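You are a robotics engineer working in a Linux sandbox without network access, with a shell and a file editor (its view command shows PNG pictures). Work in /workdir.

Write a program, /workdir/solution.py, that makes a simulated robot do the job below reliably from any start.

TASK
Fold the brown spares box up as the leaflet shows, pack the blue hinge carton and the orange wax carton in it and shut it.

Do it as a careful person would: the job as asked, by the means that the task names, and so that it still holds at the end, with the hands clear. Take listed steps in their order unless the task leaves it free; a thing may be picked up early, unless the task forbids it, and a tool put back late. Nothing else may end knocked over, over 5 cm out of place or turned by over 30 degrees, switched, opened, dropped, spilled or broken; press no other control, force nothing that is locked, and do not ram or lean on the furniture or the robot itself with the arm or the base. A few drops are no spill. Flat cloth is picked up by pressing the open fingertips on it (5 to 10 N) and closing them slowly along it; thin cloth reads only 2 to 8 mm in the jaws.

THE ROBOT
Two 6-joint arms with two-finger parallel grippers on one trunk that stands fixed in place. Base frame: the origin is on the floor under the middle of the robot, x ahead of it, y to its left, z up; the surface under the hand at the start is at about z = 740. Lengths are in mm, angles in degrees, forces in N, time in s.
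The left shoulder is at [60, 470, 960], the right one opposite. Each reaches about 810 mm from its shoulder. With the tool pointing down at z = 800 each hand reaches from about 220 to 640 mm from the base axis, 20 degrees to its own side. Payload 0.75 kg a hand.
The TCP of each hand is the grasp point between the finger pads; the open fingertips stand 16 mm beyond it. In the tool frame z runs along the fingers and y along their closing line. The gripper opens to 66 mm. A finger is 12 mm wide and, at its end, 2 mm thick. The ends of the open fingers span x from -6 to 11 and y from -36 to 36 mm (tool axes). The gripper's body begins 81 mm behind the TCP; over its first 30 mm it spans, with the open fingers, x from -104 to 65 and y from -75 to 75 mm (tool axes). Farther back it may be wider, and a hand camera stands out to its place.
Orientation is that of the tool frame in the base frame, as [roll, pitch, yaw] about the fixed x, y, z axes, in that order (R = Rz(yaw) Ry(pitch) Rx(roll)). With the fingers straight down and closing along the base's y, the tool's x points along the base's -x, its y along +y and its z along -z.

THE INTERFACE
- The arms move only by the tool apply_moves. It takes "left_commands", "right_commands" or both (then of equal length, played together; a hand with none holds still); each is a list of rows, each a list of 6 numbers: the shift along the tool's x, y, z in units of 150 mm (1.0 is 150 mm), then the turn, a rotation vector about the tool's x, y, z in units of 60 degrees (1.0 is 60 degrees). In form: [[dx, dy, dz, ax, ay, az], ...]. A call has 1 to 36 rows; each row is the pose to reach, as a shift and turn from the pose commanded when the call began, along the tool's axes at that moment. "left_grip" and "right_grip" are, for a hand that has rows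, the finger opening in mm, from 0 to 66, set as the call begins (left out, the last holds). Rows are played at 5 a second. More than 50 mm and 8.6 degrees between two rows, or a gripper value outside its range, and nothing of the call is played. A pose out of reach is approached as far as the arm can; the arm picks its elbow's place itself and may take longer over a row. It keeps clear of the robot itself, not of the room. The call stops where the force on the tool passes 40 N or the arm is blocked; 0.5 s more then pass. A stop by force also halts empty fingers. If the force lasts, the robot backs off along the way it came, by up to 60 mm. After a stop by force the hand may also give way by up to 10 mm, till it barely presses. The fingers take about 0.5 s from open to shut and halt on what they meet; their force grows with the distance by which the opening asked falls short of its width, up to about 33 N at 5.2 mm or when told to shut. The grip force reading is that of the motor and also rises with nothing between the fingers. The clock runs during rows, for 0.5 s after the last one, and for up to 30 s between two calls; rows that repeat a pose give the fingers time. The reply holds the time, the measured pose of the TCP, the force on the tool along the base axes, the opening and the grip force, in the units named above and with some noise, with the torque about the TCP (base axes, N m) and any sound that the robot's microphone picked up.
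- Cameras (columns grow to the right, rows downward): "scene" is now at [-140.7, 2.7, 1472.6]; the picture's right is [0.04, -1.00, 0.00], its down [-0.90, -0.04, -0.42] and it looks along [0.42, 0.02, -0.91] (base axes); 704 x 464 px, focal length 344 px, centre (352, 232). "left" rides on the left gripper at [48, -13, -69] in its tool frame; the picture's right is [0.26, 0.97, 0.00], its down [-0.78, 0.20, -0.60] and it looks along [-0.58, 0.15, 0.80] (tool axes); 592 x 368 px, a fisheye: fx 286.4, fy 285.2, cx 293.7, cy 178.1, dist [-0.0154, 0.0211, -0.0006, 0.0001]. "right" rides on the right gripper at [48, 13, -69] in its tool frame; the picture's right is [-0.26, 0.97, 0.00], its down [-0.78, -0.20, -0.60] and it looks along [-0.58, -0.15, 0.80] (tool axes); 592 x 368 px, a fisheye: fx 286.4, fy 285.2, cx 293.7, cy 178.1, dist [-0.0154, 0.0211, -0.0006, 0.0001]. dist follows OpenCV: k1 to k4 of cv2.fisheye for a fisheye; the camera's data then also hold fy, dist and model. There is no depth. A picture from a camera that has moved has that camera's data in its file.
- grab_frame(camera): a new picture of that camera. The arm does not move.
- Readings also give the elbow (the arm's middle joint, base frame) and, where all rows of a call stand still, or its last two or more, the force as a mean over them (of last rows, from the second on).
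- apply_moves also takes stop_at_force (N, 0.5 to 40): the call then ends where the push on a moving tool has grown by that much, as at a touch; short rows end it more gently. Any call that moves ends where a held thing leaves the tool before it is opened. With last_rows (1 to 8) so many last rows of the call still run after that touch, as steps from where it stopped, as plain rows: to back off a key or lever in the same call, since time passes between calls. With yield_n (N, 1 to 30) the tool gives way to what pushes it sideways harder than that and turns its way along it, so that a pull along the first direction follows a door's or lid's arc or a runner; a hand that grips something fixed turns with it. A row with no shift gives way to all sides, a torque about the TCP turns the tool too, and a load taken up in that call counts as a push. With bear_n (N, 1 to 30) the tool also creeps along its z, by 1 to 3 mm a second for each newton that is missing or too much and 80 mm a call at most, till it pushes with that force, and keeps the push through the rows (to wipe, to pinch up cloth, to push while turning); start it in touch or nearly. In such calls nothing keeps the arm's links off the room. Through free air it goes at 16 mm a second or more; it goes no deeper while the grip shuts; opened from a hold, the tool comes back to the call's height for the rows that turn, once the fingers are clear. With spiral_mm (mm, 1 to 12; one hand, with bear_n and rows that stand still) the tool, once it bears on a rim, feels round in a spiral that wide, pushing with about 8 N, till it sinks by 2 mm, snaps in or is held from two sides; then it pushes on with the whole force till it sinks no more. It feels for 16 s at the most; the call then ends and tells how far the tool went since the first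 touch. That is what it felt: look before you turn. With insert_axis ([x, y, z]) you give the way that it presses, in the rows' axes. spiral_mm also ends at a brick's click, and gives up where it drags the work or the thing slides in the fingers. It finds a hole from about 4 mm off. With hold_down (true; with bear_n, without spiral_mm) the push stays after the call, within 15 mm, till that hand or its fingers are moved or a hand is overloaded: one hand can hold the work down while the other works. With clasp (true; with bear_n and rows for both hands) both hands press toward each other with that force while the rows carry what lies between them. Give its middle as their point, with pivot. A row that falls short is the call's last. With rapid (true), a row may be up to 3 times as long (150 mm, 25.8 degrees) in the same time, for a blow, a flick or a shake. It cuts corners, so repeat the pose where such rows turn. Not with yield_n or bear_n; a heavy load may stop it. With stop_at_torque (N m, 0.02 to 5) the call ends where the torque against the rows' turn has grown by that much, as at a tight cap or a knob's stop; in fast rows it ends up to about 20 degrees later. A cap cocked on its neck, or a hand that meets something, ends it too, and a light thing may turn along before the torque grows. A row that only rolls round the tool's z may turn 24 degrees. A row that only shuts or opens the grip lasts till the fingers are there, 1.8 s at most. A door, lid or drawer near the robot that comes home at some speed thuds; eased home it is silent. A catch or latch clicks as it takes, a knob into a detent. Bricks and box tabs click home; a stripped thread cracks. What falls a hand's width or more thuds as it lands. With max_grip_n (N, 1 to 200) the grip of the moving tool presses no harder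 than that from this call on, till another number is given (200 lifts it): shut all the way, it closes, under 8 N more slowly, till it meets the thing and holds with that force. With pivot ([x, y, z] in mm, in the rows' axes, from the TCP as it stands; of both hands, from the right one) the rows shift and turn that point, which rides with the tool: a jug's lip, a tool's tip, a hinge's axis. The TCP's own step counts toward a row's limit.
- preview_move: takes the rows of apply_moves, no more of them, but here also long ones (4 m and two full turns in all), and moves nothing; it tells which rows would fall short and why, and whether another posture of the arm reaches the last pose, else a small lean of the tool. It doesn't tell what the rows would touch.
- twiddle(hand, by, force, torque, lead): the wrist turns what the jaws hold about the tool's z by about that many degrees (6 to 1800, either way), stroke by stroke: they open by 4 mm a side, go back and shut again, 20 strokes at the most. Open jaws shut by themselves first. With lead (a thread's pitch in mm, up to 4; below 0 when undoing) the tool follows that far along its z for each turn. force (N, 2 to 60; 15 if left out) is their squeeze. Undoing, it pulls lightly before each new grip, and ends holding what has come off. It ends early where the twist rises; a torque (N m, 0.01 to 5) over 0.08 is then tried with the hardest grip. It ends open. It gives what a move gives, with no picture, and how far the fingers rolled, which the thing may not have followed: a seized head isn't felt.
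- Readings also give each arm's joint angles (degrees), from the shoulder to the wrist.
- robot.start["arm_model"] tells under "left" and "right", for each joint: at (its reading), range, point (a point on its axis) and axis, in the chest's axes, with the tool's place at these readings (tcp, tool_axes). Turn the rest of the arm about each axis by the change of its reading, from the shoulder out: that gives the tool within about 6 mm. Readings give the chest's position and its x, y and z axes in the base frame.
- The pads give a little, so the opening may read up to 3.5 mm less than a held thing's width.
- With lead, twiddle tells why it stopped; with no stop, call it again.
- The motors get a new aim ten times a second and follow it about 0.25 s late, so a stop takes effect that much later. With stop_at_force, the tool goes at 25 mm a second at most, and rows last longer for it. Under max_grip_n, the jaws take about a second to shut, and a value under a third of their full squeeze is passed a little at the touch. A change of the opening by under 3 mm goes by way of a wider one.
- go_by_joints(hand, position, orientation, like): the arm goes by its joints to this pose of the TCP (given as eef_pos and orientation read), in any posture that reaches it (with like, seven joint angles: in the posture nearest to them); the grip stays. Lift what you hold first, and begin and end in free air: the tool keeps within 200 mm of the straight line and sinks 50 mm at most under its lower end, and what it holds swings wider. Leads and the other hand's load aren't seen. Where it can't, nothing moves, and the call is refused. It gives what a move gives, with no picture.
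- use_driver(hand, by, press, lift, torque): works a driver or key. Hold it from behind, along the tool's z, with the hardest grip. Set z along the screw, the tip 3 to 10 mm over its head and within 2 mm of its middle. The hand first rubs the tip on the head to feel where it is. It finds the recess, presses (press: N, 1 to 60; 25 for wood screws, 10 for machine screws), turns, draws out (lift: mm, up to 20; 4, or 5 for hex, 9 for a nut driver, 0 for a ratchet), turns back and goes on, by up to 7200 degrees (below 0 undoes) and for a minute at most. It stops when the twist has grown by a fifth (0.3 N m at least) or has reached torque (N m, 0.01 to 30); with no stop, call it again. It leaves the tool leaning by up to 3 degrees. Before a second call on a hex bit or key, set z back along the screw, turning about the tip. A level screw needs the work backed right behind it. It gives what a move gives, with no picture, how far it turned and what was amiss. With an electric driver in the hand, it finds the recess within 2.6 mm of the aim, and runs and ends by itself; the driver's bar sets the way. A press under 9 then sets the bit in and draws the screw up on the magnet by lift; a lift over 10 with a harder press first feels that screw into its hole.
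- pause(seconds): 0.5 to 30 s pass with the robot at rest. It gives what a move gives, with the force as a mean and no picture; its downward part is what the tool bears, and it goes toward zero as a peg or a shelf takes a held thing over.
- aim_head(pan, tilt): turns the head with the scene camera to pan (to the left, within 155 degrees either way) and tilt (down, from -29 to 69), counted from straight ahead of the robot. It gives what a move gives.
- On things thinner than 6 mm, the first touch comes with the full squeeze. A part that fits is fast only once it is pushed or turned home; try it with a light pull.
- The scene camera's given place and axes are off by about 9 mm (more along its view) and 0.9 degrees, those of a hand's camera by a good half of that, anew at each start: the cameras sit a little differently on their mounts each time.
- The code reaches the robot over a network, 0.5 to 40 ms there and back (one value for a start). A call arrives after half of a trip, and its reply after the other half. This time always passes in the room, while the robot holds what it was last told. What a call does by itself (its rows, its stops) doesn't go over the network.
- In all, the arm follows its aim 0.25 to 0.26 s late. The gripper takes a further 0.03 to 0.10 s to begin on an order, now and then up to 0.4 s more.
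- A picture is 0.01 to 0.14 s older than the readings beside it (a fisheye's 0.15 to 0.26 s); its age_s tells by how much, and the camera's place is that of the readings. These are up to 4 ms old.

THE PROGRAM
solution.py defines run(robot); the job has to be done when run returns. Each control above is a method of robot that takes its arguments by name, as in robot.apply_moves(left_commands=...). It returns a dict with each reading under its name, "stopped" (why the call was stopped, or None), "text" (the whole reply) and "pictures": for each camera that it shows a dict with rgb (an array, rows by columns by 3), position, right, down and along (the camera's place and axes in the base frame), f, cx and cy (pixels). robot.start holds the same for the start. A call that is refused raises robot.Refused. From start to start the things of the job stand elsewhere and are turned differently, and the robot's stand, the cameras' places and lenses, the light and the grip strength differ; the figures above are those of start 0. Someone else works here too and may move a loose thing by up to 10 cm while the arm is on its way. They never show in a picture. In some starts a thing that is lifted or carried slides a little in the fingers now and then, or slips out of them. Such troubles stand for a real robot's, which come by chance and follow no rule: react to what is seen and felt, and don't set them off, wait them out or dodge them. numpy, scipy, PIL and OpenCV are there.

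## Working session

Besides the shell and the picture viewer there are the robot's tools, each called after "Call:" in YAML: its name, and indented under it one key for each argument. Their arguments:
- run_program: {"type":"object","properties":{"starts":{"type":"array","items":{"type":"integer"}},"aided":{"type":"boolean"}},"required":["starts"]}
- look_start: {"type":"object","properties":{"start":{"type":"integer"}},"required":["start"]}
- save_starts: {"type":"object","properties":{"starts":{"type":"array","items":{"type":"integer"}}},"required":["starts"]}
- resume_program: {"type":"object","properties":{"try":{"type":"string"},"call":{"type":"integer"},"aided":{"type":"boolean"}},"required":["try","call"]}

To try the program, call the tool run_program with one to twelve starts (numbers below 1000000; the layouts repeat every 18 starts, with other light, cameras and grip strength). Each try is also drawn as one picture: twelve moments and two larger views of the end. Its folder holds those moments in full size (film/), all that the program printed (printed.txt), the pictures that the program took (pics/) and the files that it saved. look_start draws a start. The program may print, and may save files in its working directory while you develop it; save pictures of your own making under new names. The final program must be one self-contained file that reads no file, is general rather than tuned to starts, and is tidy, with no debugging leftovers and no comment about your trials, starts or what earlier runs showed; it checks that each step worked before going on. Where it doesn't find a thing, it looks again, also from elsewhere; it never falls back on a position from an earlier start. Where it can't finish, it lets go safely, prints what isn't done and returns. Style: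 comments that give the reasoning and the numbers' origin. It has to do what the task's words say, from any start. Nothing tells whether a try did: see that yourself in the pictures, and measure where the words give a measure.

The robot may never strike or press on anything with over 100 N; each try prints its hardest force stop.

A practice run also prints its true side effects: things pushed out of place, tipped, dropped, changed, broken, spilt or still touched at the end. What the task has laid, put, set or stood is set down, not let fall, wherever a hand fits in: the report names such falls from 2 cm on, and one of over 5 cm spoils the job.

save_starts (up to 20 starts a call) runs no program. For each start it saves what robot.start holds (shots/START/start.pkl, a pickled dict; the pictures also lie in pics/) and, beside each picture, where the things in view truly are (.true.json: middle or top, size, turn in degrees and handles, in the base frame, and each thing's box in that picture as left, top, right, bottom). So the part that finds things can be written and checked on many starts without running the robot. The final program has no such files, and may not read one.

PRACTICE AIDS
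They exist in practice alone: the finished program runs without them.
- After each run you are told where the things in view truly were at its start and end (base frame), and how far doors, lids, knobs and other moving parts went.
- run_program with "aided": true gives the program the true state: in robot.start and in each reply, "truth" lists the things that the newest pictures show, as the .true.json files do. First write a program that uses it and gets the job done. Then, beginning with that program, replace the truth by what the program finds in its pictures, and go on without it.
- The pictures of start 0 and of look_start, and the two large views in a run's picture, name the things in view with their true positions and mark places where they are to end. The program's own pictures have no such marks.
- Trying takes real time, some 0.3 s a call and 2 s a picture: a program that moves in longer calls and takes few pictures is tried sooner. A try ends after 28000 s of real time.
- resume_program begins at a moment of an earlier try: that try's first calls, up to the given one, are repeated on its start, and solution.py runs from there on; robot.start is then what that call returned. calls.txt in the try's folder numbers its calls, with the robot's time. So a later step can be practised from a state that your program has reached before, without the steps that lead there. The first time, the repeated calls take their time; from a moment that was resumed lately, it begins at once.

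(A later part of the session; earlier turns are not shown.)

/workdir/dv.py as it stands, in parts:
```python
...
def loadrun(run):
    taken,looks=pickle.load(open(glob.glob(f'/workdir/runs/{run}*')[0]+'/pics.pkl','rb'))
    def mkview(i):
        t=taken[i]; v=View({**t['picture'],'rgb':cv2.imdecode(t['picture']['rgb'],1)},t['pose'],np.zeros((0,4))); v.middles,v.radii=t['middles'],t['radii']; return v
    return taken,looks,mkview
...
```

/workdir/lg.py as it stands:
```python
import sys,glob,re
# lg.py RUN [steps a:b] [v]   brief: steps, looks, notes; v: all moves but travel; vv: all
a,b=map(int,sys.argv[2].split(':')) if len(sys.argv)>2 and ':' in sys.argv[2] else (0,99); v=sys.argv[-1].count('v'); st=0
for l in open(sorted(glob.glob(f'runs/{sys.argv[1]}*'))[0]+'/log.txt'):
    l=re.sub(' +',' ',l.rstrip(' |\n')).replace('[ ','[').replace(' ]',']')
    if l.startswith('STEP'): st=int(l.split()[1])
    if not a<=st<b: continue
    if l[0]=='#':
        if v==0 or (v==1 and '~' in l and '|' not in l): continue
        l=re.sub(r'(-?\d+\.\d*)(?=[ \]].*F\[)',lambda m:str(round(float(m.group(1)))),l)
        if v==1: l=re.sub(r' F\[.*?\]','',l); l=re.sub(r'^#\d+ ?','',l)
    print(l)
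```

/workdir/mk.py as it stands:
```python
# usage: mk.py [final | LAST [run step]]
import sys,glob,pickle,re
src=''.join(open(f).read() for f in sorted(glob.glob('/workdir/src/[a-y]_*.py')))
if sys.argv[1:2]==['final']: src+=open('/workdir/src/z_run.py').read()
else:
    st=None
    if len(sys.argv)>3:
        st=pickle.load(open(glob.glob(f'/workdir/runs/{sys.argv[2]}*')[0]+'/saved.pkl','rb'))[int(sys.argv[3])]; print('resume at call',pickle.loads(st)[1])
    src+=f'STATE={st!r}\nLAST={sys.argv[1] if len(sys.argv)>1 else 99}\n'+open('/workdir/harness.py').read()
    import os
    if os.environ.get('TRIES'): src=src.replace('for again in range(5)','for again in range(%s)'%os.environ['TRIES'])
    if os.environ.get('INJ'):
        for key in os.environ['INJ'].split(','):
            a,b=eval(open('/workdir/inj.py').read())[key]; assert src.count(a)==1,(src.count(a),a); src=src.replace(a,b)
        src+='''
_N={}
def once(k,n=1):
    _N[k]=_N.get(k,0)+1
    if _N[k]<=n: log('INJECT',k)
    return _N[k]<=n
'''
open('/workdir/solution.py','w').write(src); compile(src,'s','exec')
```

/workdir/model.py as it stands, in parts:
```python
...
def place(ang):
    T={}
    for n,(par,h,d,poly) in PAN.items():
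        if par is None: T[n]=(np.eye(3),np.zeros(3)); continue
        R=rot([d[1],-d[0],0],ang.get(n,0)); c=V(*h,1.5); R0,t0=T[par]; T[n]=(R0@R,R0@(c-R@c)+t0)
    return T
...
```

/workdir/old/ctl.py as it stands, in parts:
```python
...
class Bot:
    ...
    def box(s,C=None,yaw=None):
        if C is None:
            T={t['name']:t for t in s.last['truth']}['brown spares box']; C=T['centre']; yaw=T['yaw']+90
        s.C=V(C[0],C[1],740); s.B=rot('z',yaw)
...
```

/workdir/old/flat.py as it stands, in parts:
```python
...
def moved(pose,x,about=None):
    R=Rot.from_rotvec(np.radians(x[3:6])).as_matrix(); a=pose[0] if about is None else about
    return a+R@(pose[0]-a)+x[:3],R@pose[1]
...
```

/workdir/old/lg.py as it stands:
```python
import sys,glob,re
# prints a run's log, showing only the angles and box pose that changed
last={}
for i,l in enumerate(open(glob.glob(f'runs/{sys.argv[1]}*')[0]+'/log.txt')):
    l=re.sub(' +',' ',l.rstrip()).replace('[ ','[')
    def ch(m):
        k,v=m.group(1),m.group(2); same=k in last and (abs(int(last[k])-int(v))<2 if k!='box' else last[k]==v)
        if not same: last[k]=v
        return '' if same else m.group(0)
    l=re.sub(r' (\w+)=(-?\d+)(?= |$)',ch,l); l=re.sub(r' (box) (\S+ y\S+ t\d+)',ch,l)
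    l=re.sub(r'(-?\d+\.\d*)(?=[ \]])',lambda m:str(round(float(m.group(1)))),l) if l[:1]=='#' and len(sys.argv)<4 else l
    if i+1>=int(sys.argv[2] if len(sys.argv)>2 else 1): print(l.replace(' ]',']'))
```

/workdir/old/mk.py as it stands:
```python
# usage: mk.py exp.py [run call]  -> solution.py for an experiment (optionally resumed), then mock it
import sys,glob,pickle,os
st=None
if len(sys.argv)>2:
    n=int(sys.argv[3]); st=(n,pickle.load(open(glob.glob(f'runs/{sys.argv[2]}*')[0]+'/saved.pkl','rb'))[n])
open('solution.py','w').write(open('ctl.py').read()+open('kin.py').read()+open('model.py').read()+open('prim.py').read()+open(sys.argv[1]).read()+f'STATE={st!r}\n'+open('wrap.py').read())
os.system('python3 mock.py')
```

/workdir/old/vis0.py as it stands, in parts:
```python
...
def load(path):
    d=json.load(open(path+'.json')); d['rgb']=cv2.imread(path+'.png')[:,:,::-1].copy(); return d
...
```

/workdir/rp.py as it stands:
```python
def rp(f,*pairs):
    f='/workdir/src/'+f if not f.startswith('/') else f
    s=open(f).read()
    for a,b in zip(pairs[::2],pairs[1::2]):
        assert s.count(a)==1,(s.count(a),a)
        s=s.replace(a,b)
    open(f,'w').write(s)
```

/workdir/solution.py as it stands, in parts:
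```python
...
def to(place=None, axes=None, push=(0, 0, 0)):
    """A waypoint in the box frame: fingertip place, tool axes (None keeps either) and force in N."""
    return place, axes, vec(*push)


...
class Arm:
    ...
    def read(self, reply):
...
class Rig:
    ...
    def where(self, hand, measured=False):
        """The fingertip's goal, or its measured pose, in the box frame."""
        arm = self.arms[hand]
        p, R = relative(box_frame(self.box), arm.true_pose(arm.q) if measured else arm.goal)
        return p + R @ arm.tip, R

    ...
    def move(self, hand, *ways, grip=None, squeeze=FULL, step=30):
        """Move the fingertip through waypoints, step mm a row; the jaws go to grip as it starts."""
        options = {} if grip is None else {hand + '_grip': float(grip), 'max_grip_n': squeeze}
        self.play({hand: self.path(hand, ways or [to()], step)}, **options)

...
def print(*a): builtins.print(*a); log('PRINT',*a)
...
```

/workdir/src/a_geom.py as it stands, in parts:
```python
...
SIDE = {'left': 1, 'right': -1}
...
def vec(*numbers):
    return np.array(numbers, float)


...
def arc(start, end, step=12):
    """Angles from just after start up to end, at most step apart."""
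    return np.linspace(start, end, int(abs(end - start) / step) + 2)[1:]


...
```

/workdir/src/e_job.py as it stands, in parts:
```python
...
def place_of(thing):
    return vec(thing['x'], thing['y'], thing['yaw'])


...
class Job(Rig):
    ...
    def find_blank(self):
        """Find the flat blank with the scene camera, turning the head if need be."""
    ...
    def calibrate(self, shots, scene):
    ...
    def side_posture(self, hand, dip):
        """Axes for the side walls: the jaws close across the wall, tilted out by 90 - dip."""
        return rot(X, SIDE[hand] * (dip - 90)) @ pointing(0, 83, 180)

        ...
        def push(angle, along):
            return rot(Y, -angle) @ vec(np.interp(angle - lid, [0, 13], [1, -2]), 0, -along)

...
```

View /workdir/runs/082_start28/film.png

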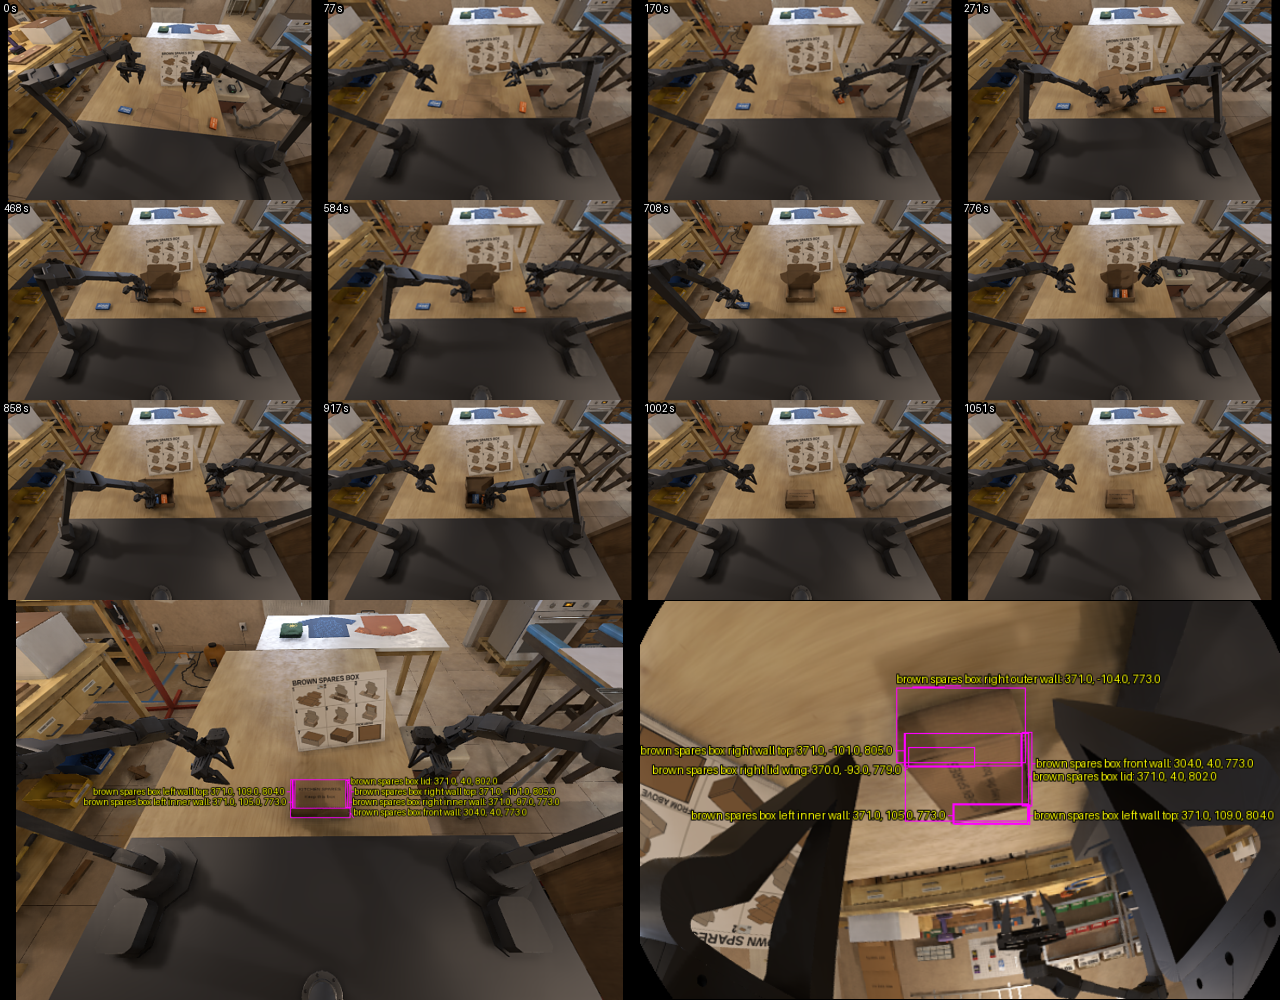

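```bash
cd /workdir && python3 lg.py 082_start28 19:20 v | cut -c1-170; for r in runs/07[5-8]* runs/082*; do grep -A3 "tuck_flap:39" $r/log.txt >/dev/null && awk '/STEP 19/,0' $r/log.txt | grep LOOK | sed -n 2p | sed -E 's/ +/ /g' | cut -c1-150; done
```

```text
STEP 19 shut the lid after call 497 t=917
let_go:6 R[-65 -31 31] e[0 -1 -2] w2.0/22
let_go:7 R[-99 -59 99] e[1 1 0] w29.9/0
LOOK34 #506 [376.1 3.1 0.5] err [5.1 0.1 0.5] lid=1/0 flap=51/54
press:10 L[-32 104 67] e[2 -2 1] w0.0/17
~tuck_flap:18 R[60 -105 255] e[-1 0 -1] w44.0/0 | li=85 lt=95
tuck_flap:19 R[60 -14 225] e[-1 1 -1] w44.0/0
STOP 512 stopped in row 1 (right hand): the held thing left the tool; the commanded pose is now the
BYJ 512 left go_on
BYJ 513 right go_on
tuck_flap:21 R[-21 -15 148] e[-2 0 -2] w44.0/1 | back=91 lid=28 flap=118
tuck_flap:33 R[-16 -14 98] e[2 0 4] w45.1/4 | lw=96 lid=68
STOP 517 stopped in row 5 (right hand): the held thing left the tool; the commanded pose is now the
BYJ 517 left go_on
BYJ 518 right go_on
tuck_flap:36 R[-15 -12 97] e[5 2 10] w44.7/2
tuck_flap:39 R[-14 -12 96] e[7 2 10] w50.3/1
tuck_flap:39 R[-13 -12 96] e[8 3 9] w59.0/1
let_go:9 L[-27 141 122] e[0 0 0] w0.0/18 | lw=89 lid=74 flap=102
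LOOK35 #527 [375.4 2.5 -0.4] err [5. -0.3 -0.2] lid=73/74 flap=66/102 li=90/84
PRINT Trying to shut the lid: the flap fold stands at only 66 degrees
BYJ 528 left back_off
back_off:14 L[-27 289 189] e[0 0 0] w66.0/0
back_off:15 L[-27 289 189] e[0 0 0] w66.0/0
BYJ 532 right back_off
back_off:14 R[-44 -11 88] e[0 0 0] w66.0/0
back_off:15 R[2 -159 235] e[2 1 0] w66.0/0
LOOK36 #540 [375.6 1. -0.2] err [5.7 -1.2 -0.2] lid=75/75 flap=105/101 li=90/84
LOOK37 #546 [376. 1.5 -0.1] err [6.1 -0.8 -0.1] lid=74/75 flap=104/101 li=90/84
shut_lid:17 R[-25 -16 65] e[-1 -1 0] w57.0/0 | lid=91 flap=89
shut_lid:19 R[-24 -15 155] e[0 0 0] w58.0/0
LOOK38 #555 [377. 4.1 0.1] err [5.8 0.1 0.1] lid=88/91 li=90/84 lw=90/89 rw=89/91
PRINT DONE
LOOK5 #538 [375.4 3.1 -0.3] err [2.6 1.1 0.2] lid=73/75 flap=105/102
LOOK37 #518 [375.2 3.7 0.4] err [-3.2 0.7 -0.4] lid=76/77 flap=92/101
LOOK34 #501 [376.3 3.9 -0.4] err [-4.9 7.9 0.6] lid=76/77 flap=94/100
LOOK40 #549 [380.3 3.4 0.7] err [1.5 2.6 0.2] lid=75/76 flap=87/100 lt=82/93 li=98/87
LOOK33 #495 [372.8 -1. -1.3] err [ 8. -2.6 -0.2] lid=75/76 flap=104/101
LOOK37 #543 [382.2 3.9 -0.4] err [ 0.8 -6.5 -1.1] lid=76/77 flap=104/100
LOOK36 #537 [379.8 2.8 -0.7] err [-3.8 3. 0.5] lid=76/77 flap=105/101 li=90/84
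LOOK34 #509 [378.3 6.6 0.1] err [-0.9 -3.4 -0.5] lid=76/77 flap=104/100
LOOK37 #562 [379.4 4.7 0.5] err [ 4. 0.9 -0.3] lid=76/77 flap=91/100
LOOK38 #529 [379. 3.8 0.8] err [1.8 3.4 0.3] lid=75/77 flap=93/101
LOOK37 #537 [375.6 5. 1. ] err [7.4 4.4 0.5] lid=76/77 flap=102/101
LOOK35 #527 [375.4 2.5 -0.4] err [ 5. -0.3 -0.2] lid=73/74 flap=66/102 li=90/84
```

```bash
cd /workdir && python3 - <<'E'
from rp import rp
rp('a_geom.py', "from contextlib import suppress\n", '''"""Fold the brown spares box as its leaflet shows, pack the two cartons in it and shut it.

The box is a roll-end mailer. The leaflet's order is: front and back wall up, ears in, side
walls up and rolled over the ears till their tabs click, goods in, lid down with its wings and
its tuck flap inside.

Three things shape the program:
- The fingertips lie millimetres and degrees from where they are read, and the board is only
  3 mm thick. So the flat blank first serves as a target to calibrate arms and cameras.
- Creases spring back by almost half. So each is folded well past upright, and then stays
  where it belongs while the hands do the next one.
- Things may slip or be moved. So after each step a model of the box is fitted to new pictures,
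  and a step that has not worked is done again from what is seen.

Lengths are in mm, angles in degrees, forces in N.
"""
from contextlib import suppress
''',
"    fingers = [(2, k * (opening / 2 + 0.27 * d), 16 - d, 9 + 0.32 * d) for k in (1, -1) for d in (0, 12, 26, 42, 60, 80)]\n",
"    fingers = [(2, k * (opening / 2 + 0.27 * back), 16 - back, 9 + 0.32 * back)\n               for k in (1, -1) for back in (0, 12, 26, 42, 60, 80)]\n")
rp('e_job.py',
"            return to(place - 50 * axes[:, 2]), to(vec(place[0] - 20, 50 * SIDE[hand], 235)), to(vec(0, 160 * SIDE[hand], 235))\n",
"            return [to(place - 50 * axes[:, 2]), to(vec(place[0] - 20, 50 * s, 235)), to(vec(0, 160 * s, 235))]\n",
'''        place, axes = self.where(hand)
        if 'flap' in self.box and''','''        (place, axes), s = self.where(hand), SIDE[hand]
        if 'flap' in self.box and''',
"0) * SIDE[hand] * Y)]","0) * s * Y)]",
'"""Bend a long wall by its ear, as far as the hand can tilt; it then stands off the table at about 20 degrees."""',
'"""Bend a long wall by its ear, as far as the hand can tilt; about 20 degrees of that stay."""',
"""        steps += [(f'fold the {hand} wing', partial(self.fold_wing, hand), [f'{hand} wing']) for hand in ('right', 'left')]
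""","""        for hand in ('right', 'left'):
            steps += [(f'fold the {hand} wing', partial(self.fold_wing, hand), [f'{hand} wing'])]
""",
"""        def push(angle, along):
""","""        def push(angle, along):
            # Across the lid it meets the crease's moment; along it, it keeps the flap bent under.
""",
"""        self.move(hand, *map(swung, arc(start, 71, 5)), step=2.5)
""","""        # A crease resists the more the faster it is bent, so the swing takes about 2 degrees a row.
        self.move(hand, *map(swung, arc(start, 71, 5)), step=2.5)
""",
"""        if self.box['lid'] < 62:
""","""        if self.box['lid'] < 62:                    # only a flap behind the front wall keeps it lower
""")
E
python3 mk.py final; cat > unused.py <<'E'
import ast,collections
t=ast.parse(open('solution.py').read())
use=collections.Counter(n.id for n in ast.walk(t) if isinstance(n,ast.Name) and isinstance(n.ctx,ast.Load))+collections.Counter(n.attr for n in ast.walk(t) if isinstance(n,ast.Attribute) and isinstance(n.ctx,ast.Load))
for n in ast.walk(t):
    if isinstance(n,(ast.FunctionDef,ast.ClassDef)) and not use[n.name]: print('def',n.name)
    if isinstance(n,ast.alias) and not use[n.asname or n.name]: print('import',n.name)
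    if isinstance(n,ast.Name) and isinstance(n.ctx,ast.Store) and not use[n.id] and n.id!='_': print('name',n.id,n.lineno)
    if isinstance(n,ast.FunctionDef):
        L={m.id for m in ast.walk(n) if isinstance(m,ast.Name) and isinstance(m.ctx,ast.Load)}
        S={m.id for m in ast.walk(n) if isinstance(m,ast.Name) and isinstance(m.ctx,ast.Store)}|{a.arg for a in n.args.args}
        if S-L-{'_'}: print(n.name,S-L-{'_'})
E
python3 unused.py; awk 'length>120{print FILENAME": "FNR": "length}' src/*.py; python3 mock.py 99 11 | tail -1; python3 mk.py 99
```

```text
def run
side_posture {'self'}
layout 11 495 calls 119 pics 998 s
```

```bash
cd /workdir && python3 - <<'E'
from rp import rp
rp('e_job.py',"        # A crease resists the more the faster it is bent, so the swing takes about 2 degrees a row.\n","        # Swung faster than about 2 degrees a row, the lid would take the box along.\n",
"    def side_posture(self, hand, dip):","    @staticmethod\n    def side_posture(hand, dip):")
E
python3 mock.py 14 3 | tail -1; python3 mk.py 99
```

```text
layout 3 341 calls 76 pics 680 s
```

Call:
run_program:
  starts: [29,30,31,32,33,34]
  aided: true

```text
start 29: the program ran to its end; ended at 1143 s after 527 calls; force stops 0; side effects: none; picture: runs/085_start29/film.png
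truly, at the start (base frame, mm): brown spares box middle [358.0, 20.0, 741.0], turned -63.0 degrees; blue hinge carton middle [368.0, 291.0, 749.0], turned 166.0 degrees; brown spares box inside top [362.0, 22.0, 743.0], turned -63.0 degrees; orange wax carton middle [398.0, -280.0, 749.0], turned 38.0 degrees; brown spares box left back ear middle [382.0, 184.0, 741.0], turned to 0.0 degrees (shut 90.0, open 0.0); brown spares box left lid wing middle [477.0, 217.0, 741.0], turned to 0.0 degrees (shut 90.0, open 0.0); brown spares box left outer wall middle [294.0, 144.0, 741.0], turned to 0.0 degrees (shut 90.0, open 0.0); brown spares box left wall top middle [278.0, 175.0, 741.0], turned to 0.0 degrees (shut 90.0, open 0.0); brown spares box left inner wall middle [262.0, 206.0, 741.0], turned to 0.0 degrees (shut 90.0, open 0.0); brown spares box back wall middle [445.0, 65.0, 741.0], turned to -0.0 degrees (shut 90.0, open 0.0); brown spares box lid middle [531.0, 109.0, 741.0], turned to -0.0 degrees (shut 90.0, open 0.0); brown spares box tuck flap middle [613.0, 152.0, 741.0], turned to -0.0 degrees (shut 90.0, open 0.0); brown spares box left front ear middle [210.0, 95.0, 741.0], turned to -0.0 degrees (shut 90.0, open 0.0); brown spares box front wall middle [271.0, -25.0, 741.0], turned to 0.0 degrees (shut 90.0, open 0.0); brown spares box right front ear middle [334.0, -144.0, 741.0], turned to -0.0 degrees (shut 90.0, open 0.0); brown spares box right lid wing middle [588.0, 3.0, 741.0], turned to 0.0 degrees (shut 90.0, open 0.0)
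truly, at the end (base frame, mm): brown spares box right wall top middle [376.0, -108.0, 804.0], turned to 90.7 degrees (shut 90.0, open 0.0); brown spares box left wall top middle [376.0, 103.0, 804.0], turned to 94.0 degrees (shut 90.0, open 0.0); brown spares box left outer wall middle [376.0, 106.0, 773.0], turned to 89.6 degrees (shut 90.0, open 0.0); brown spares box right outer wall middle [376.0, -111.0, 773.0], turned to 89.6 degrees (shut 90.0, open 0.0); brown spares box left lid wing middle [375.0, 95.0, 779.0], turned to 89.0 degrees (shut 90.0, open 0.0); brown spares box left inner wall middle [376.0, 99.0, 773.0], turned to 85.4 degrees (shut 90.0, open 0.0); brown spares box right inner wall middle [376.0, -104.0, 773.0], turned to 88.6 degrees (shut 90.0, open 0.0); brown spares box lid middle [376.0, -3.0, 802.0], turned to 90.8 degrees (shut 90.0, open 0.0); brown spares box front wall middle [309.0, -3.0, 773.0], turned to 89.1 degrees (shut 90.0, open 0.0)
truly, parts that move: brown spares box left back ear turns from 90 (shut) to 0 (open) degrees: 0 at the start, -70.2 to 147 on the way, 89.6 at the end; brown spares box left lid wing turns from 90 (shut) to 0 (open) degrees: 0 at the start, 0 to 163.2 on the way, 89 at the end; brown spares box left outer wall turns from 90 (shut) to 0 (open) degrees: 0 at the start, -2.6 to 90.4 on the way, 89.6 at the end; brown spares box left wall top turns from 90 (shut) to 0 (open) degrees: 0 at the start, -0.7 to 98.9 on the way, 94 at the end; brown spares box left inner wall turns from 90 (shut) to 0 (open) degrees: 0 at the start, 0 to 109.8 on the way, 85.4 at the end; brown spares box back wall turns from 90 (shut) to 0 (open) degrees: -0 at the start, -0.2 to 159.7 on the way, 91.2 at the end; brown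 spares box lid turns from 90 (shut) to 0 (open) degrees: -0 at the start, -10.8 to 90.9 on the way, 90.8 at the end; brown spares box tuck flap turns from 90 (shut) to 0 (open) degrees: -0 at the start, -0 to 115.4 on the way, 88.8 at the end
DONE

start 30: the program ran to its end; ended at 1146 s after 539 calls; force stops 0; side effects: none; picture: runs/085_start30/film.png
truly, at the start (base frame, mm): brown spares box middle [341.0, 122.0, 741.0], turned -89.0 degrees; blue hinge carton middle [498.0, 336.0, 749.0], turned 79.0 degrees; brown spares box inside top [345.0, 122.0, 743.0], turned -89.0 degrees; orange wax carton middle [380.0, -221.0, 749.0], turned -162.0 degrees; brown spares box left back ear middle [434.0, 259.0, 741.0], turned to 0.0 degrees (shut 90.0, open 0.0); brown spares box left lid wing middle [534.0, 247.0, 741.0], turned to 0.0 degrees (shut 90.0, open 0.0); brown spares box left wall top middle [337.0, 297.0, 741.0], turned to 0.0 degrees (shut 90.0, open 0.0); brown spares box left inner wall middle [336.0, 331.0, 741.0], turned to 0.0 degrees (shut 90.0, open 0.0); brown spares box left outer wall middle [338.0, 262.0, 741.0], turned to 0.0 degrees (shut 90.0, open 0.0); brown spares box back wall middle [439.0, 125.0, 741.0], turned to -0.0 degrees (shut 90.0, open 0.0); brown spares box lid middle [535.0, 127.0, 741.0], turned to -0.0 degrees (shut 90.0, open 0.0); brown spares box tuck flap middle [628.0, 129.0, 741.0], turned to -0.0 degrees (shut 90.0, open 0.0); brown spares box right wall top middle [345.0, -53.0, 741.0], turned to 0.0 degrees (shut 90.0, open 0.0); brown spares box right front ear middle [247.0, -15.0, 741.0], turned to -0.0 degrees (shut 90.0, open 0.0); brown spares box right outer wall middle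 [344.0, -18.0, 741.0], turned to 0.0 degrees (shut 90.0, open 0.0); brown spares box right inner wall middle [346.0, -87.0, 741.0], turned to 0.0 degrees (shut 90.0, open 0.0)
truly, at the end (base frame, mm): brown spares box left wall top middle [374.0, 116.0, 804.0], turned to 93.9 degrees (shut 90.0, open 0.0); brown spares box right wall top middle [381.0, -94.0, 804.0], turned to 91.1 degrees (shut 90.0, open 0.0); brown spares box left outer wall middle [374.0, 119.0, 773.0], turned to 89.6 degrees (shut 90.0, open 0.0); brown spares box left lid wing middle [374.0, 108.0, 779.0], turned to 89.0 degrees (shut 90.0, open 0.0); brown spares box left inner wall middle [374.0, 112.0, 773.0], turned to 85.4 degrees (shut 90.0, open 0.0); brown spares box right outer wall middle [381.0, -98.0, 773.0], turned to 89.6 degrees (shut 90.0, open 0.0); brown spares box right lid wing middle [380.0, -86.0, 779.0], turned to 89.1 degrees (shut 90.0, open 0.0); brown spares box right inner wall middle [381.0, -90.0, 773.0], turned to 88.3 degrees (shut 90.0, open 0.0); brown spares box lid middle [378.0, 11.0, 802.0], turned to 90.8 degrees (shut 90.0, open 0.0); brown spares box front wall middle [311.0, 9.0, 773.0], turned to 89.1 degrees (shut 90.0, open 0.0)
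truly, parts that move: brown spares box left back ear turns from 90 (shut) to 0 (open) degrees: 0 at the start, -72.8 to 145.1 on the way, 89.6 at the end; brown spares box left lid wing turns from 90 (shut) to 0 (open) degrees: 0 at the start, 0 to 158.8 on the way, 89 at the end; brown spares box left wall top turns from 90 (shut) to 0 (open) degrees: 0 at the start, -0.8 to 99 on the way, 93.9 at the end; brown spares box left inner wall turns from 90 (shut) to 0 (open) degrees: 0 at the start, 0 to 108.7 on the way, 85.4 at the end; brown spares box left outer wall turns from 90 (shut) to 0 (open) degrees: 0 at the start, -2 to 90.4 on the way, 89.6 at the end; brown spares box back wall turns from 90 (shut) to 0 (open) degrees: -0 at the start, -0.3 to 160.5 on the way, 91.2 at the end; brown spares box lid turns from 90 (shut) to 0 (open) degrees: -0 at the start, -10.8 to 90.9 on the way, 90.8 at the end; brown spares box tuck flap turns from 90 (shut) to 0 (open) degrees: -0 at the start, -0 to 116.2 on the way, 88.8 at the end
DONE

start 31: the simulator could not run this start; take another

start 32: the program ran to its end; ended at 1131 s after 522 calls; force stops 0; side effects: none; picture: runs/085_start32/film.png
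truly, at the start (base frame, mm): brown spares box middle [295.0, 38.0, 741.0], turned -115.0 degrees; blue hinge carton middle [473.0, 330.0, 749.0], turned 97.0 degrees; brown spares box inside top [299.0, 36.0, 743.0], turned -115.0 degrees; orange wax carton middle [275.0, -303.0, 749.0], turned -147.0 degrees; brown spares box left inner wall middle [383.0, 227.0, 741.0], turned to 0.0 degrees (shut 90.0, open 0.0); brown spares box left wall top middle [368.0, 196.0, 741.0], turned to 0.0 degrees (shut 90.0, open 0.0); brown spares box right back ear middle [326.0, -125.0, 741.0], turned to 0.0 degrees (shut 90.0, open 0.0); brown spares box left outer wall middle [354.0, 165.0, 741.0], turned to 0.0 degrees (shut 90.0, open 0.0); brown spares box right outer wall middle [236.0, -89.0, 741.0], turned to 0.0 degrees (shut 90.0, open 0.0); brown spares box back wall middle [384.0, -4.0, 741.0], turned to -0.0 degrees (shut 90.0, open 0.0); brown spares box right lid wing middle [422.0, -154.0, 741.0], turned to 0.0 degrees (shut 90.0, open 0.0); brown spares box right wall top middle [222.0, -121.0, 741.0], turned to 0.0 degrees (shut 90.0, open 0.0); brown spares box left back ear middle [439.0, 119.0, 741.0], turned to 0.0 degrees (shut 90.0, open 0.0); brown spares box left front ear middle [264.0, 201.0, 741.0], turned to -0.0 degrees (shut 90.0, open 0.0); brown spares box right inner wall middle [207.0, -152.0, 741.0], turned to 0.0 degrees (shut 90.0, open 0.0); brown spares box lid middle [472.0, -44.0, 741.0], turned to -0.0 degrees (shut 90.0, open 0.0)
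truly, at the end (base frame, mm): brown spares box left wall top middle [378.0, 104.0, 805.0], turned to 90.4 degrees (shut 90.0, open 0.0); brown spares box right wall top middle [380.0, -106.0, 804.0], turned to 91.4 degrees (shut 90.0, open 0.0); brown spares box left outer wall middle [378.0, 108.0, 773.0], turned to 89.6 degrees (shut 90.0, open 0.0); brown spares box left inner wall middle [379.0, 100.0, 773.0], turned to 89.0 degrees (shut 90.0, open 0.0); brown spares box right outer wall middle [380.0, -110.0, 773.0], turned to 89.6 degrees (shut 90.0, open 0.0); brown spares box right inner wall middle [380.0, -102.0, 773.0], turned to 88.0 degrees (shut 90.0, open 0.0); brown spares box lid middle [380.0, -1.0, 802.0], turned to 90.9 degrees (shut 90.0, open 0.0); brown spares box front wall middle [312.0, -2.0, 773.0], turned to 89.1 degrees (shut 90.0, open 0.0)
truly, parts that move: brown spares box left inner wall turns from 90 (shut) to 0 (open) degrees: 0 at the start, 0 to 110.2 on the way, 89 at the end; brown spares box left wall top turns from 90 (shut) to 0 (open) degrees: 0 at the start, -0.9 to 99 on the way, 90.4 at the end; brown spares box right back ear turns from 90 (shut) to 0 (open) degrees: 0 at the start, -70.3 to 143.7 on the way, 89.6 at the end; brown spares box left outer wall turns from 90 (shut) to 0 (open) degrees: 0 at the start, -2.6 to 90.4 on the way, 89.6 at the end; brown spares box right outer wall turns from 90 (shut) to 0 (open) degrees: 0 at the start, -2.9 to 90.4 on the way, 89.6 at the end; brown spares box back wall turns from 90 (shut) to 0 (open) degrees: -0 at the start, -0.2 to 159.7 on the way, 91.2 at the end; brown spares box right lid wing turns from 90 (shut) to 0 (open) degrees: 0 at the start, -15.2 to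 165.3 on the way, 93.3 at the end; brown spares box right wall top turns from 90 (shut) to 0 (open) degrees: 0 at the start, -0.8 to 98.4 on the way, 91.4 at the end
DONE

start 33: the program ran to its end; ended at 1141 s after 549 calls; force stops 1, the hardest at 53 N; side effects: none; picture: runs/085_start33/film.png
truly, at the start (base frame, mm): brown spares box middle [292.0, 29.0, 741.0], turned -96.0 degrees; blue hinge carton middle [303.0, 360.0, 749.0], turned -152.0 degrees; brown spares box inside top [296.0, 29.0, 743.0], turned -96.0 degrees; orange wax carton middle [298.0, -305.0, 749.0], turned -57.0 degrees; brown spares box left back ear middle [403.0, 152.0, 741.0], turned to 0.0 degrees (shut 90.0, open 0.0); brown spares box left wall top middle [312.0, 203.0, 741.0], turned to 0.0 degrees (shut 90.0, open 0.0); brown spares box left outer wall middle [308.0, 168.0, 741.0], turned to 0.0 degrees (shut 90.0, open 0.0); brown spares box left inner wall middle [315.0, 237.0, 741.0], turned to 0.0 degrees (shut 90.0, open 0.0); brown spares box left lid wing middle [500.0, 127.0, 741.0], turned to 0.0 degrees (shut 90.0, open 0.0); brown spares box left front ear middle [211.0, 174.0, 741.0], turned to -0.0 degrees (shut 90.0, open 0.0); brown spares box right back ear middle [373.0, -115.0, 741.0], turned to 0.0 degrees (shut 90.0, open 0.0); brown spares box right outer wall middle [277.0, -110.0, 741.0], turned to 0.0 degrees (shut 90.0, open 0.0); brown spares box back wall middle [390.0, 18.0, 741.0], turned to -0.0 degrees (shut 90.0, open 0.0); brown spares box right wall top middle [273.0, -145.0, 741.0], turned to 0.0 degrees (shut 90.0, open 0.0); brown spares box right inner wall middle [269.0, -179.0, 741.0], turned to 0.0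 degrees (shut 90.0, open 0.0); brown spares box right lid wing middle [474.0, -112.0, 741.0], turned to 0.0 degrees (shut 90.0, open 0.0)
truly, at the end (base frame, mm): brown spares box left wall top middle [378.0, 110.0, 805.0], turned to 89.5 degrees (shut 90.0, open 0.0); brown spares box right wall top middle [381.0, -100.0, 804.0], turned to 91.7 degrees (shut 90.0, open 0.0); brown spares box left outer wall middle [378.0, 113.0, 773.0], turned to 89.6 degrees (shut 90.0, open 0.0); brown spares box left lid wing middle [378.0, 102.0, 779.0], turned to 89.1 degrees (shut 90.0, open 0.0); brown spares box left inner wall middle [378.0, 106.0, 774.0], turned to 89.9 degrees (shut 90.0, open 0.0); brown spares box right outer wall middle [381.0, -104.0, 773.0], turned to 89.6 degrees (shut 90.0, open 0.0); brown spares box right lid wing middle [380.0, -92.0, 779.0], turned to 89.0 degrees (shut 90.0, open 0.0); brown spares box right inner wall middle [381.0, -96.0, 773.0], turned to 87.6 degrees (shut 90.0, open 0.0); brown spares box lid middle [380.0, 5.0, 802.0], turned to 90.8 degrees (shut 90.0, open 0.0); brown spares box front wall middle [312.0, 4.0, 773.0], turned to 89.1 degrees (shut 90.0, open 0.0)
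truly, parts that move: brown spares box left back ear turns from 90 (shut) to 0 (open) degrees: 0 at the start, -71.2 to 144.1 on the way, 89.6 at the end; brown spares box left wall top turns from 90 (shut) to 0 (open) degrees: 0 at the start, -0.8 to 99 on the way, 89.5 at the end; brown spares box left outer wall turns from 90 (shut) to 0 (open) degrees: 0 at the start, -3.1 to 90.4 on the way, 89.6 at the end; brown spares box left inner wall turns from 90 (shut) to 0 (open) degrees: 0 at the start, 0 to 109.5 on the way, 89.9 at the end; brown spares box left lid wing turns from 90 (shut) to 0 (open) degrees: 0 at the start, 0 to 162.6 on the way, 89.1 at the end; brown spares box left front ear turns from 90 (shut) to 0 (open) degrees: -0 at the start, -59.9 to 148.1 on the way, 89.6 at the end; brown spares box right back ear turns from 90 (shut) to 0 (open) degrees: 0 at the start, -71.2 to 145.9 on the way, 89.6 at the end; brown spares box right outer wall turns from 90 (shut) to 0 (open) degrees: 0 at the start, -2.1 to 90.4 on the way, 89.6 at the end
Trying to pack the blue hinge carton: stopped in row 3 (left hand): the force on the tool passed its limit at 53 N (the readings are from after the stop); the commanded pose is now the measured one
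DONE

start 34: the simulator could not run this start; take another
```

```bash
cd /workdir; ls -d runs/085*; ls -la runs/085_start31 runs/085_start34 2>&1 | head; for r in 082_start29 082_start23 085_start29 085_start30; do grep STEP runs/$r/log.txt | sed 's/.*t=//' | tr '\n' ' '; echo; done; diff <(sed -n 1,12p runs/082_start29/calls.txt | cut -c1-140) <(sed -n 1,12p runs/085_start29/calls.txt | cut -c1-140)
```

```text
runs/085_start29
runs/085_start30
runs/085_start31
runs/085_start32
runs/085_start33
runs/085_start34
runs/085_start31:
total 116
drwxr-xr-x   4 agent agent  4096 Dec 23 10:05 .
drwxr-xr-x 115 agent agent  4096 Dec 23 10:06 ..
drwxr-xr-x   2 agent agent  4096 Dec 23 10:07 .link
-rw-r--r--   1 agent agent  1605 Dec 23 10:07 log.txt
drwxr-xr-x   2 agent agent  4096 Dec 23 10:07 pics
-rw-r--r--   1 agent agent     0 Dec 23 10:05 printed.txt
-rw-r--r--   1 agent agent 96943 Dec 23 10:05 solution.py

2 104 155 186 221 221 258 299 389 461 538 568 
2 104 161 191 227 227 263 305 397 469 546 578 622 667 710 761 806 852 878 936 
2 104 154 190 235 235 278 324 410 492 582 614 671 723 773 833 883 932 962 1030 
2 105 157 190 231 231 273 321 424 507 595 628 675 727 775 834 886 937 967 1032 
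11c11
< 11 24.7 s apply_moves
---
> 11 24.8 s apply_moves
```

```bash
cd /workdir && for s in 31 34; do tail -3 runs/085_start$s/log.txt | cut -c1-140; ls -la --time-style=full-iso runs/085_start$s/log.txt; ls runs/085_start$s/pics | tail -2; done; ls -la --time-style=full-iso runs/085_*/solution.py runs/085_*/log.txt runs/082_*/log.txt runs/082_*/solution.py | cut -c24-; free -m; cat /sys/fs/cgroup/memory.max /sys/fs/cgroup/memory.peak /sys/fs/cgroup/memory.events 2>/dev/null; nproc
```

```text
#52~calibration_views:10 R[17 -52 140] e[0.7 1.1 0.6] F[13 17 -4] w66.0/0 |
#55~calibration_views:10 R[1 -154 119] e[1.7 0.6 0.8] F[12 9 -3] w66.0/0 |
#58~stand_by:7 R[-78 -356 190] e[ 0.7 -0.3 -0. ] F[11 -1 -2] w66.0/0 |
-rw-r--r-- 1 agent agent 1605 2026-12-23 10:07:27.511702874 +0000 runs/085_start31/log.txt
076_scene.json
076_scene.png
#54~calibration_views:10 R[15 -101 139] e[-0.2  0.3 -0.6] F[-1 11 -4] w65.9/0 |
#57~calibration_views:10 R[8 -166 118] e[ 0.8  0.4 -0.3] F[2 8 -1] w65.9/0 |
#60~stand_by:7 R[92 -109 190] e[0.1 0.5 0.2] F[-6 -4 -1] w65.9/0 |
-rw-r--r-- 1 agent agent 1643 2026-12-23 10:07:24.867702777 +0000 runs/085_start34/log.txt
078_scene.json
078_scene.png
t 29139 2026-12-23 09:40:00.727642685 +0000 runs/082_start23/log.txt
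t 94688 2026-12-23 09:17:03.060927606 +0000 runs/082_start23/solution.py
t 29234 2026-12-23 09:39:44.287642085 +0000 runs/082_start25/log.txt
t 94688 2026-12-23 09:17:03.211652127 +0000 runs/082_start25/solution.py
t 29562 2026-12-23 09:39:31.423641614 +0000 runs/082_start28/log.txt
t 94688 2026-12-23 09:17:00.436895622 +0000 runs/082_start28/solution.py
t 29724 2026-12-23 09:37:46.663637785 +0000 runs/082_start29/log.txt
t 94688 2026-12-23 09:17:03.008236649 +0000 runs/082_start29/solution.py
t 28335 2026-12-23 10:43:34.419782073 +0000 runs/085_start29/log.txt
t 96943 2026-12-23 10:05:47.011572985 +0000 runs/085_start29/solution.py
t 28957 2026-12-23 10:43:28.231781847 +0000 runs/085_start30/log.txt
t 96943 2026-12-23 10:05:45.371730173 +0000 runs/085_start30/solution.py
t  1605 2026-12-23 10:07:27.511702874 +0000 runs/085_start31/log.txt
t 96943 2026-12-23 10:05:48.086671301 +0000 runs/085_start31/solution.py
t 28124 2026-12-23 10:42:28.283779656 +0000 runs/085_start32/log.txt
t 96943 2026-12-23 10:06:12.679664975 +0000 runs/085_start32/solution.py
t 29693 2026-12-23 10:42:41.619780143 +0000 runs/085_start33/log.txt
t 96943 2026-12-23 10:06:10.712598552 +0000 runs/085_start33/solution.py
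t  1643 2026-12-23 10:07:24.867702777 +0000 runs/085_start34/log.txt
t 96943 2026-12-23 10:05:47.361902704 +0000 runs/085_start34/solution.py
               total        used        free      shared  buff/cache   available
Mem:            3987         416        3311          13         510        3570
Swap:              0           0           0
2
```

```bash
cd /workdir && sed -n 30,40p dv.py | cut -c1-260; cat > mem.py <<'E'
exec(open('/workdir/dv.py').read())
import resource
def rss(w): print(w,'peak MB',resource.getrusage(0).ru_maxrss//1024,'cpu %.1f'%time.process_time(),'wall %.1f'%(time.time()-t0))
t0=time.time(); run,n=sys.argv[1],int(sys.argv[1].split('start')[1])
taken,looks,mkview=loadrun(run); rss('loaded')
class R: start=pickle.load(open(f'/workdir/shots/{n}/start.pkl','rb'))
Job.by_joints=lambda *a:0
job=Job(R); sc=[i for i,t in enumerate(taken) if t['cam']=='scene']
it=iter(sc); job.call=lambda *a,**k:0; job.views=lambda *a:[mkview(next(it))]
job.find_blank(); rss('blank')
shots=[(taken[i]['cam'],mkview(i),taken[i]['q']) for i in range(1,sc[1])]; rss('shots')
scene=job.find_blank(); rss('blank2')
job.calibrate(shots,scene); rss('cal'); print(place_of(job.box),job.scene_error,job.arms['left'].errors,job.arms['right'].errors)
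E
python3 mem.py 085_start29; OPENBLAS_NUM_THREADS=1 OMP_NUM_THREADS=1 python3 mem.py 085_start29 | tail -2; grep -A2 CAL runs/085_start29/log.txt
```

```text
    def mkview(i):
        t=taken[i]; v=View({**t['picture'],'rgb':cv2.imdecode(t['picture']['rgb'],1)},t['pose'],np.zeros((0,4))); v.middles,v.radii=t['middles'],t['radii']; return v
    return taken,looks,mkview
def ab(k): return k if ' ' not in k else ''.join(w[0] for w in k.split())
def viewsof(taken,L):
    a,b=L['views']; sc=[j for j in range(a,b) if taken[j]['cam']=='scene']; return range(a,sc[1] if len(sc)>1 else b)
loaded peak MB 136 cpu 0.7 wall 0.0
blank peak MB 599 cpu 4.6 wall 4.0
shots peak MB 599 cpu 6.2 wall 5.6
blank2 peak MB 854 cpu 10.2 wall 9.5
cal peak MB 868 cpu 17.3 wall 15.8
[362.7  22.7  27.6] [ 6.9 -3.4 -0.   0.4 -0.3  0.2] [ 0.4  0.1 -0.4 -1.8  0.3  0.  -0.4  1.7  0.2  0.1  1.1 -0.4  0.   0.   0. ] [-0.7 -0.7  0.8  3.  -2.1  0.8  0.1 -1.6 -0.7 -1.1 -3.9 -7.6 -0.5 -0.   0. ]
cal peak MB 868 cpu 15.9 wall 15.6
[362.7  22.7  27.6] [ 6.9 -3.4 -0.   0.4 -0.3  0.2] [ 0.4  0.1 -0.4 -1.8  0.3  0.  -0.4  1.7  0.2  0.1  1.1 -0.4  0.   0.   0. ] [-0.7 -0.7  0.8  3.  -2.1  0.8  0.1 -1.6 -0.7 -1.1 -3.9 -7.6 -0.5 -0.   0. ]
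CAL [362.7  22.7  27.6] [358.   19.8  27.4] [ 6.9 -3.4 -0.   0.4 -0.3  0.2]
    [ 0.4  0.1 -0.4 -1.8  0.3  0.  -0.4  1.7  0.2  0.1  1.1 -0.4  0.   0.   0. ]
    [-0.7 -0.7  0.8  3.  -2.1  0.8  0.1 -1.6 -0.7 -1.1 -3.9 -7.6 -0.5 -0.   0. ]
```

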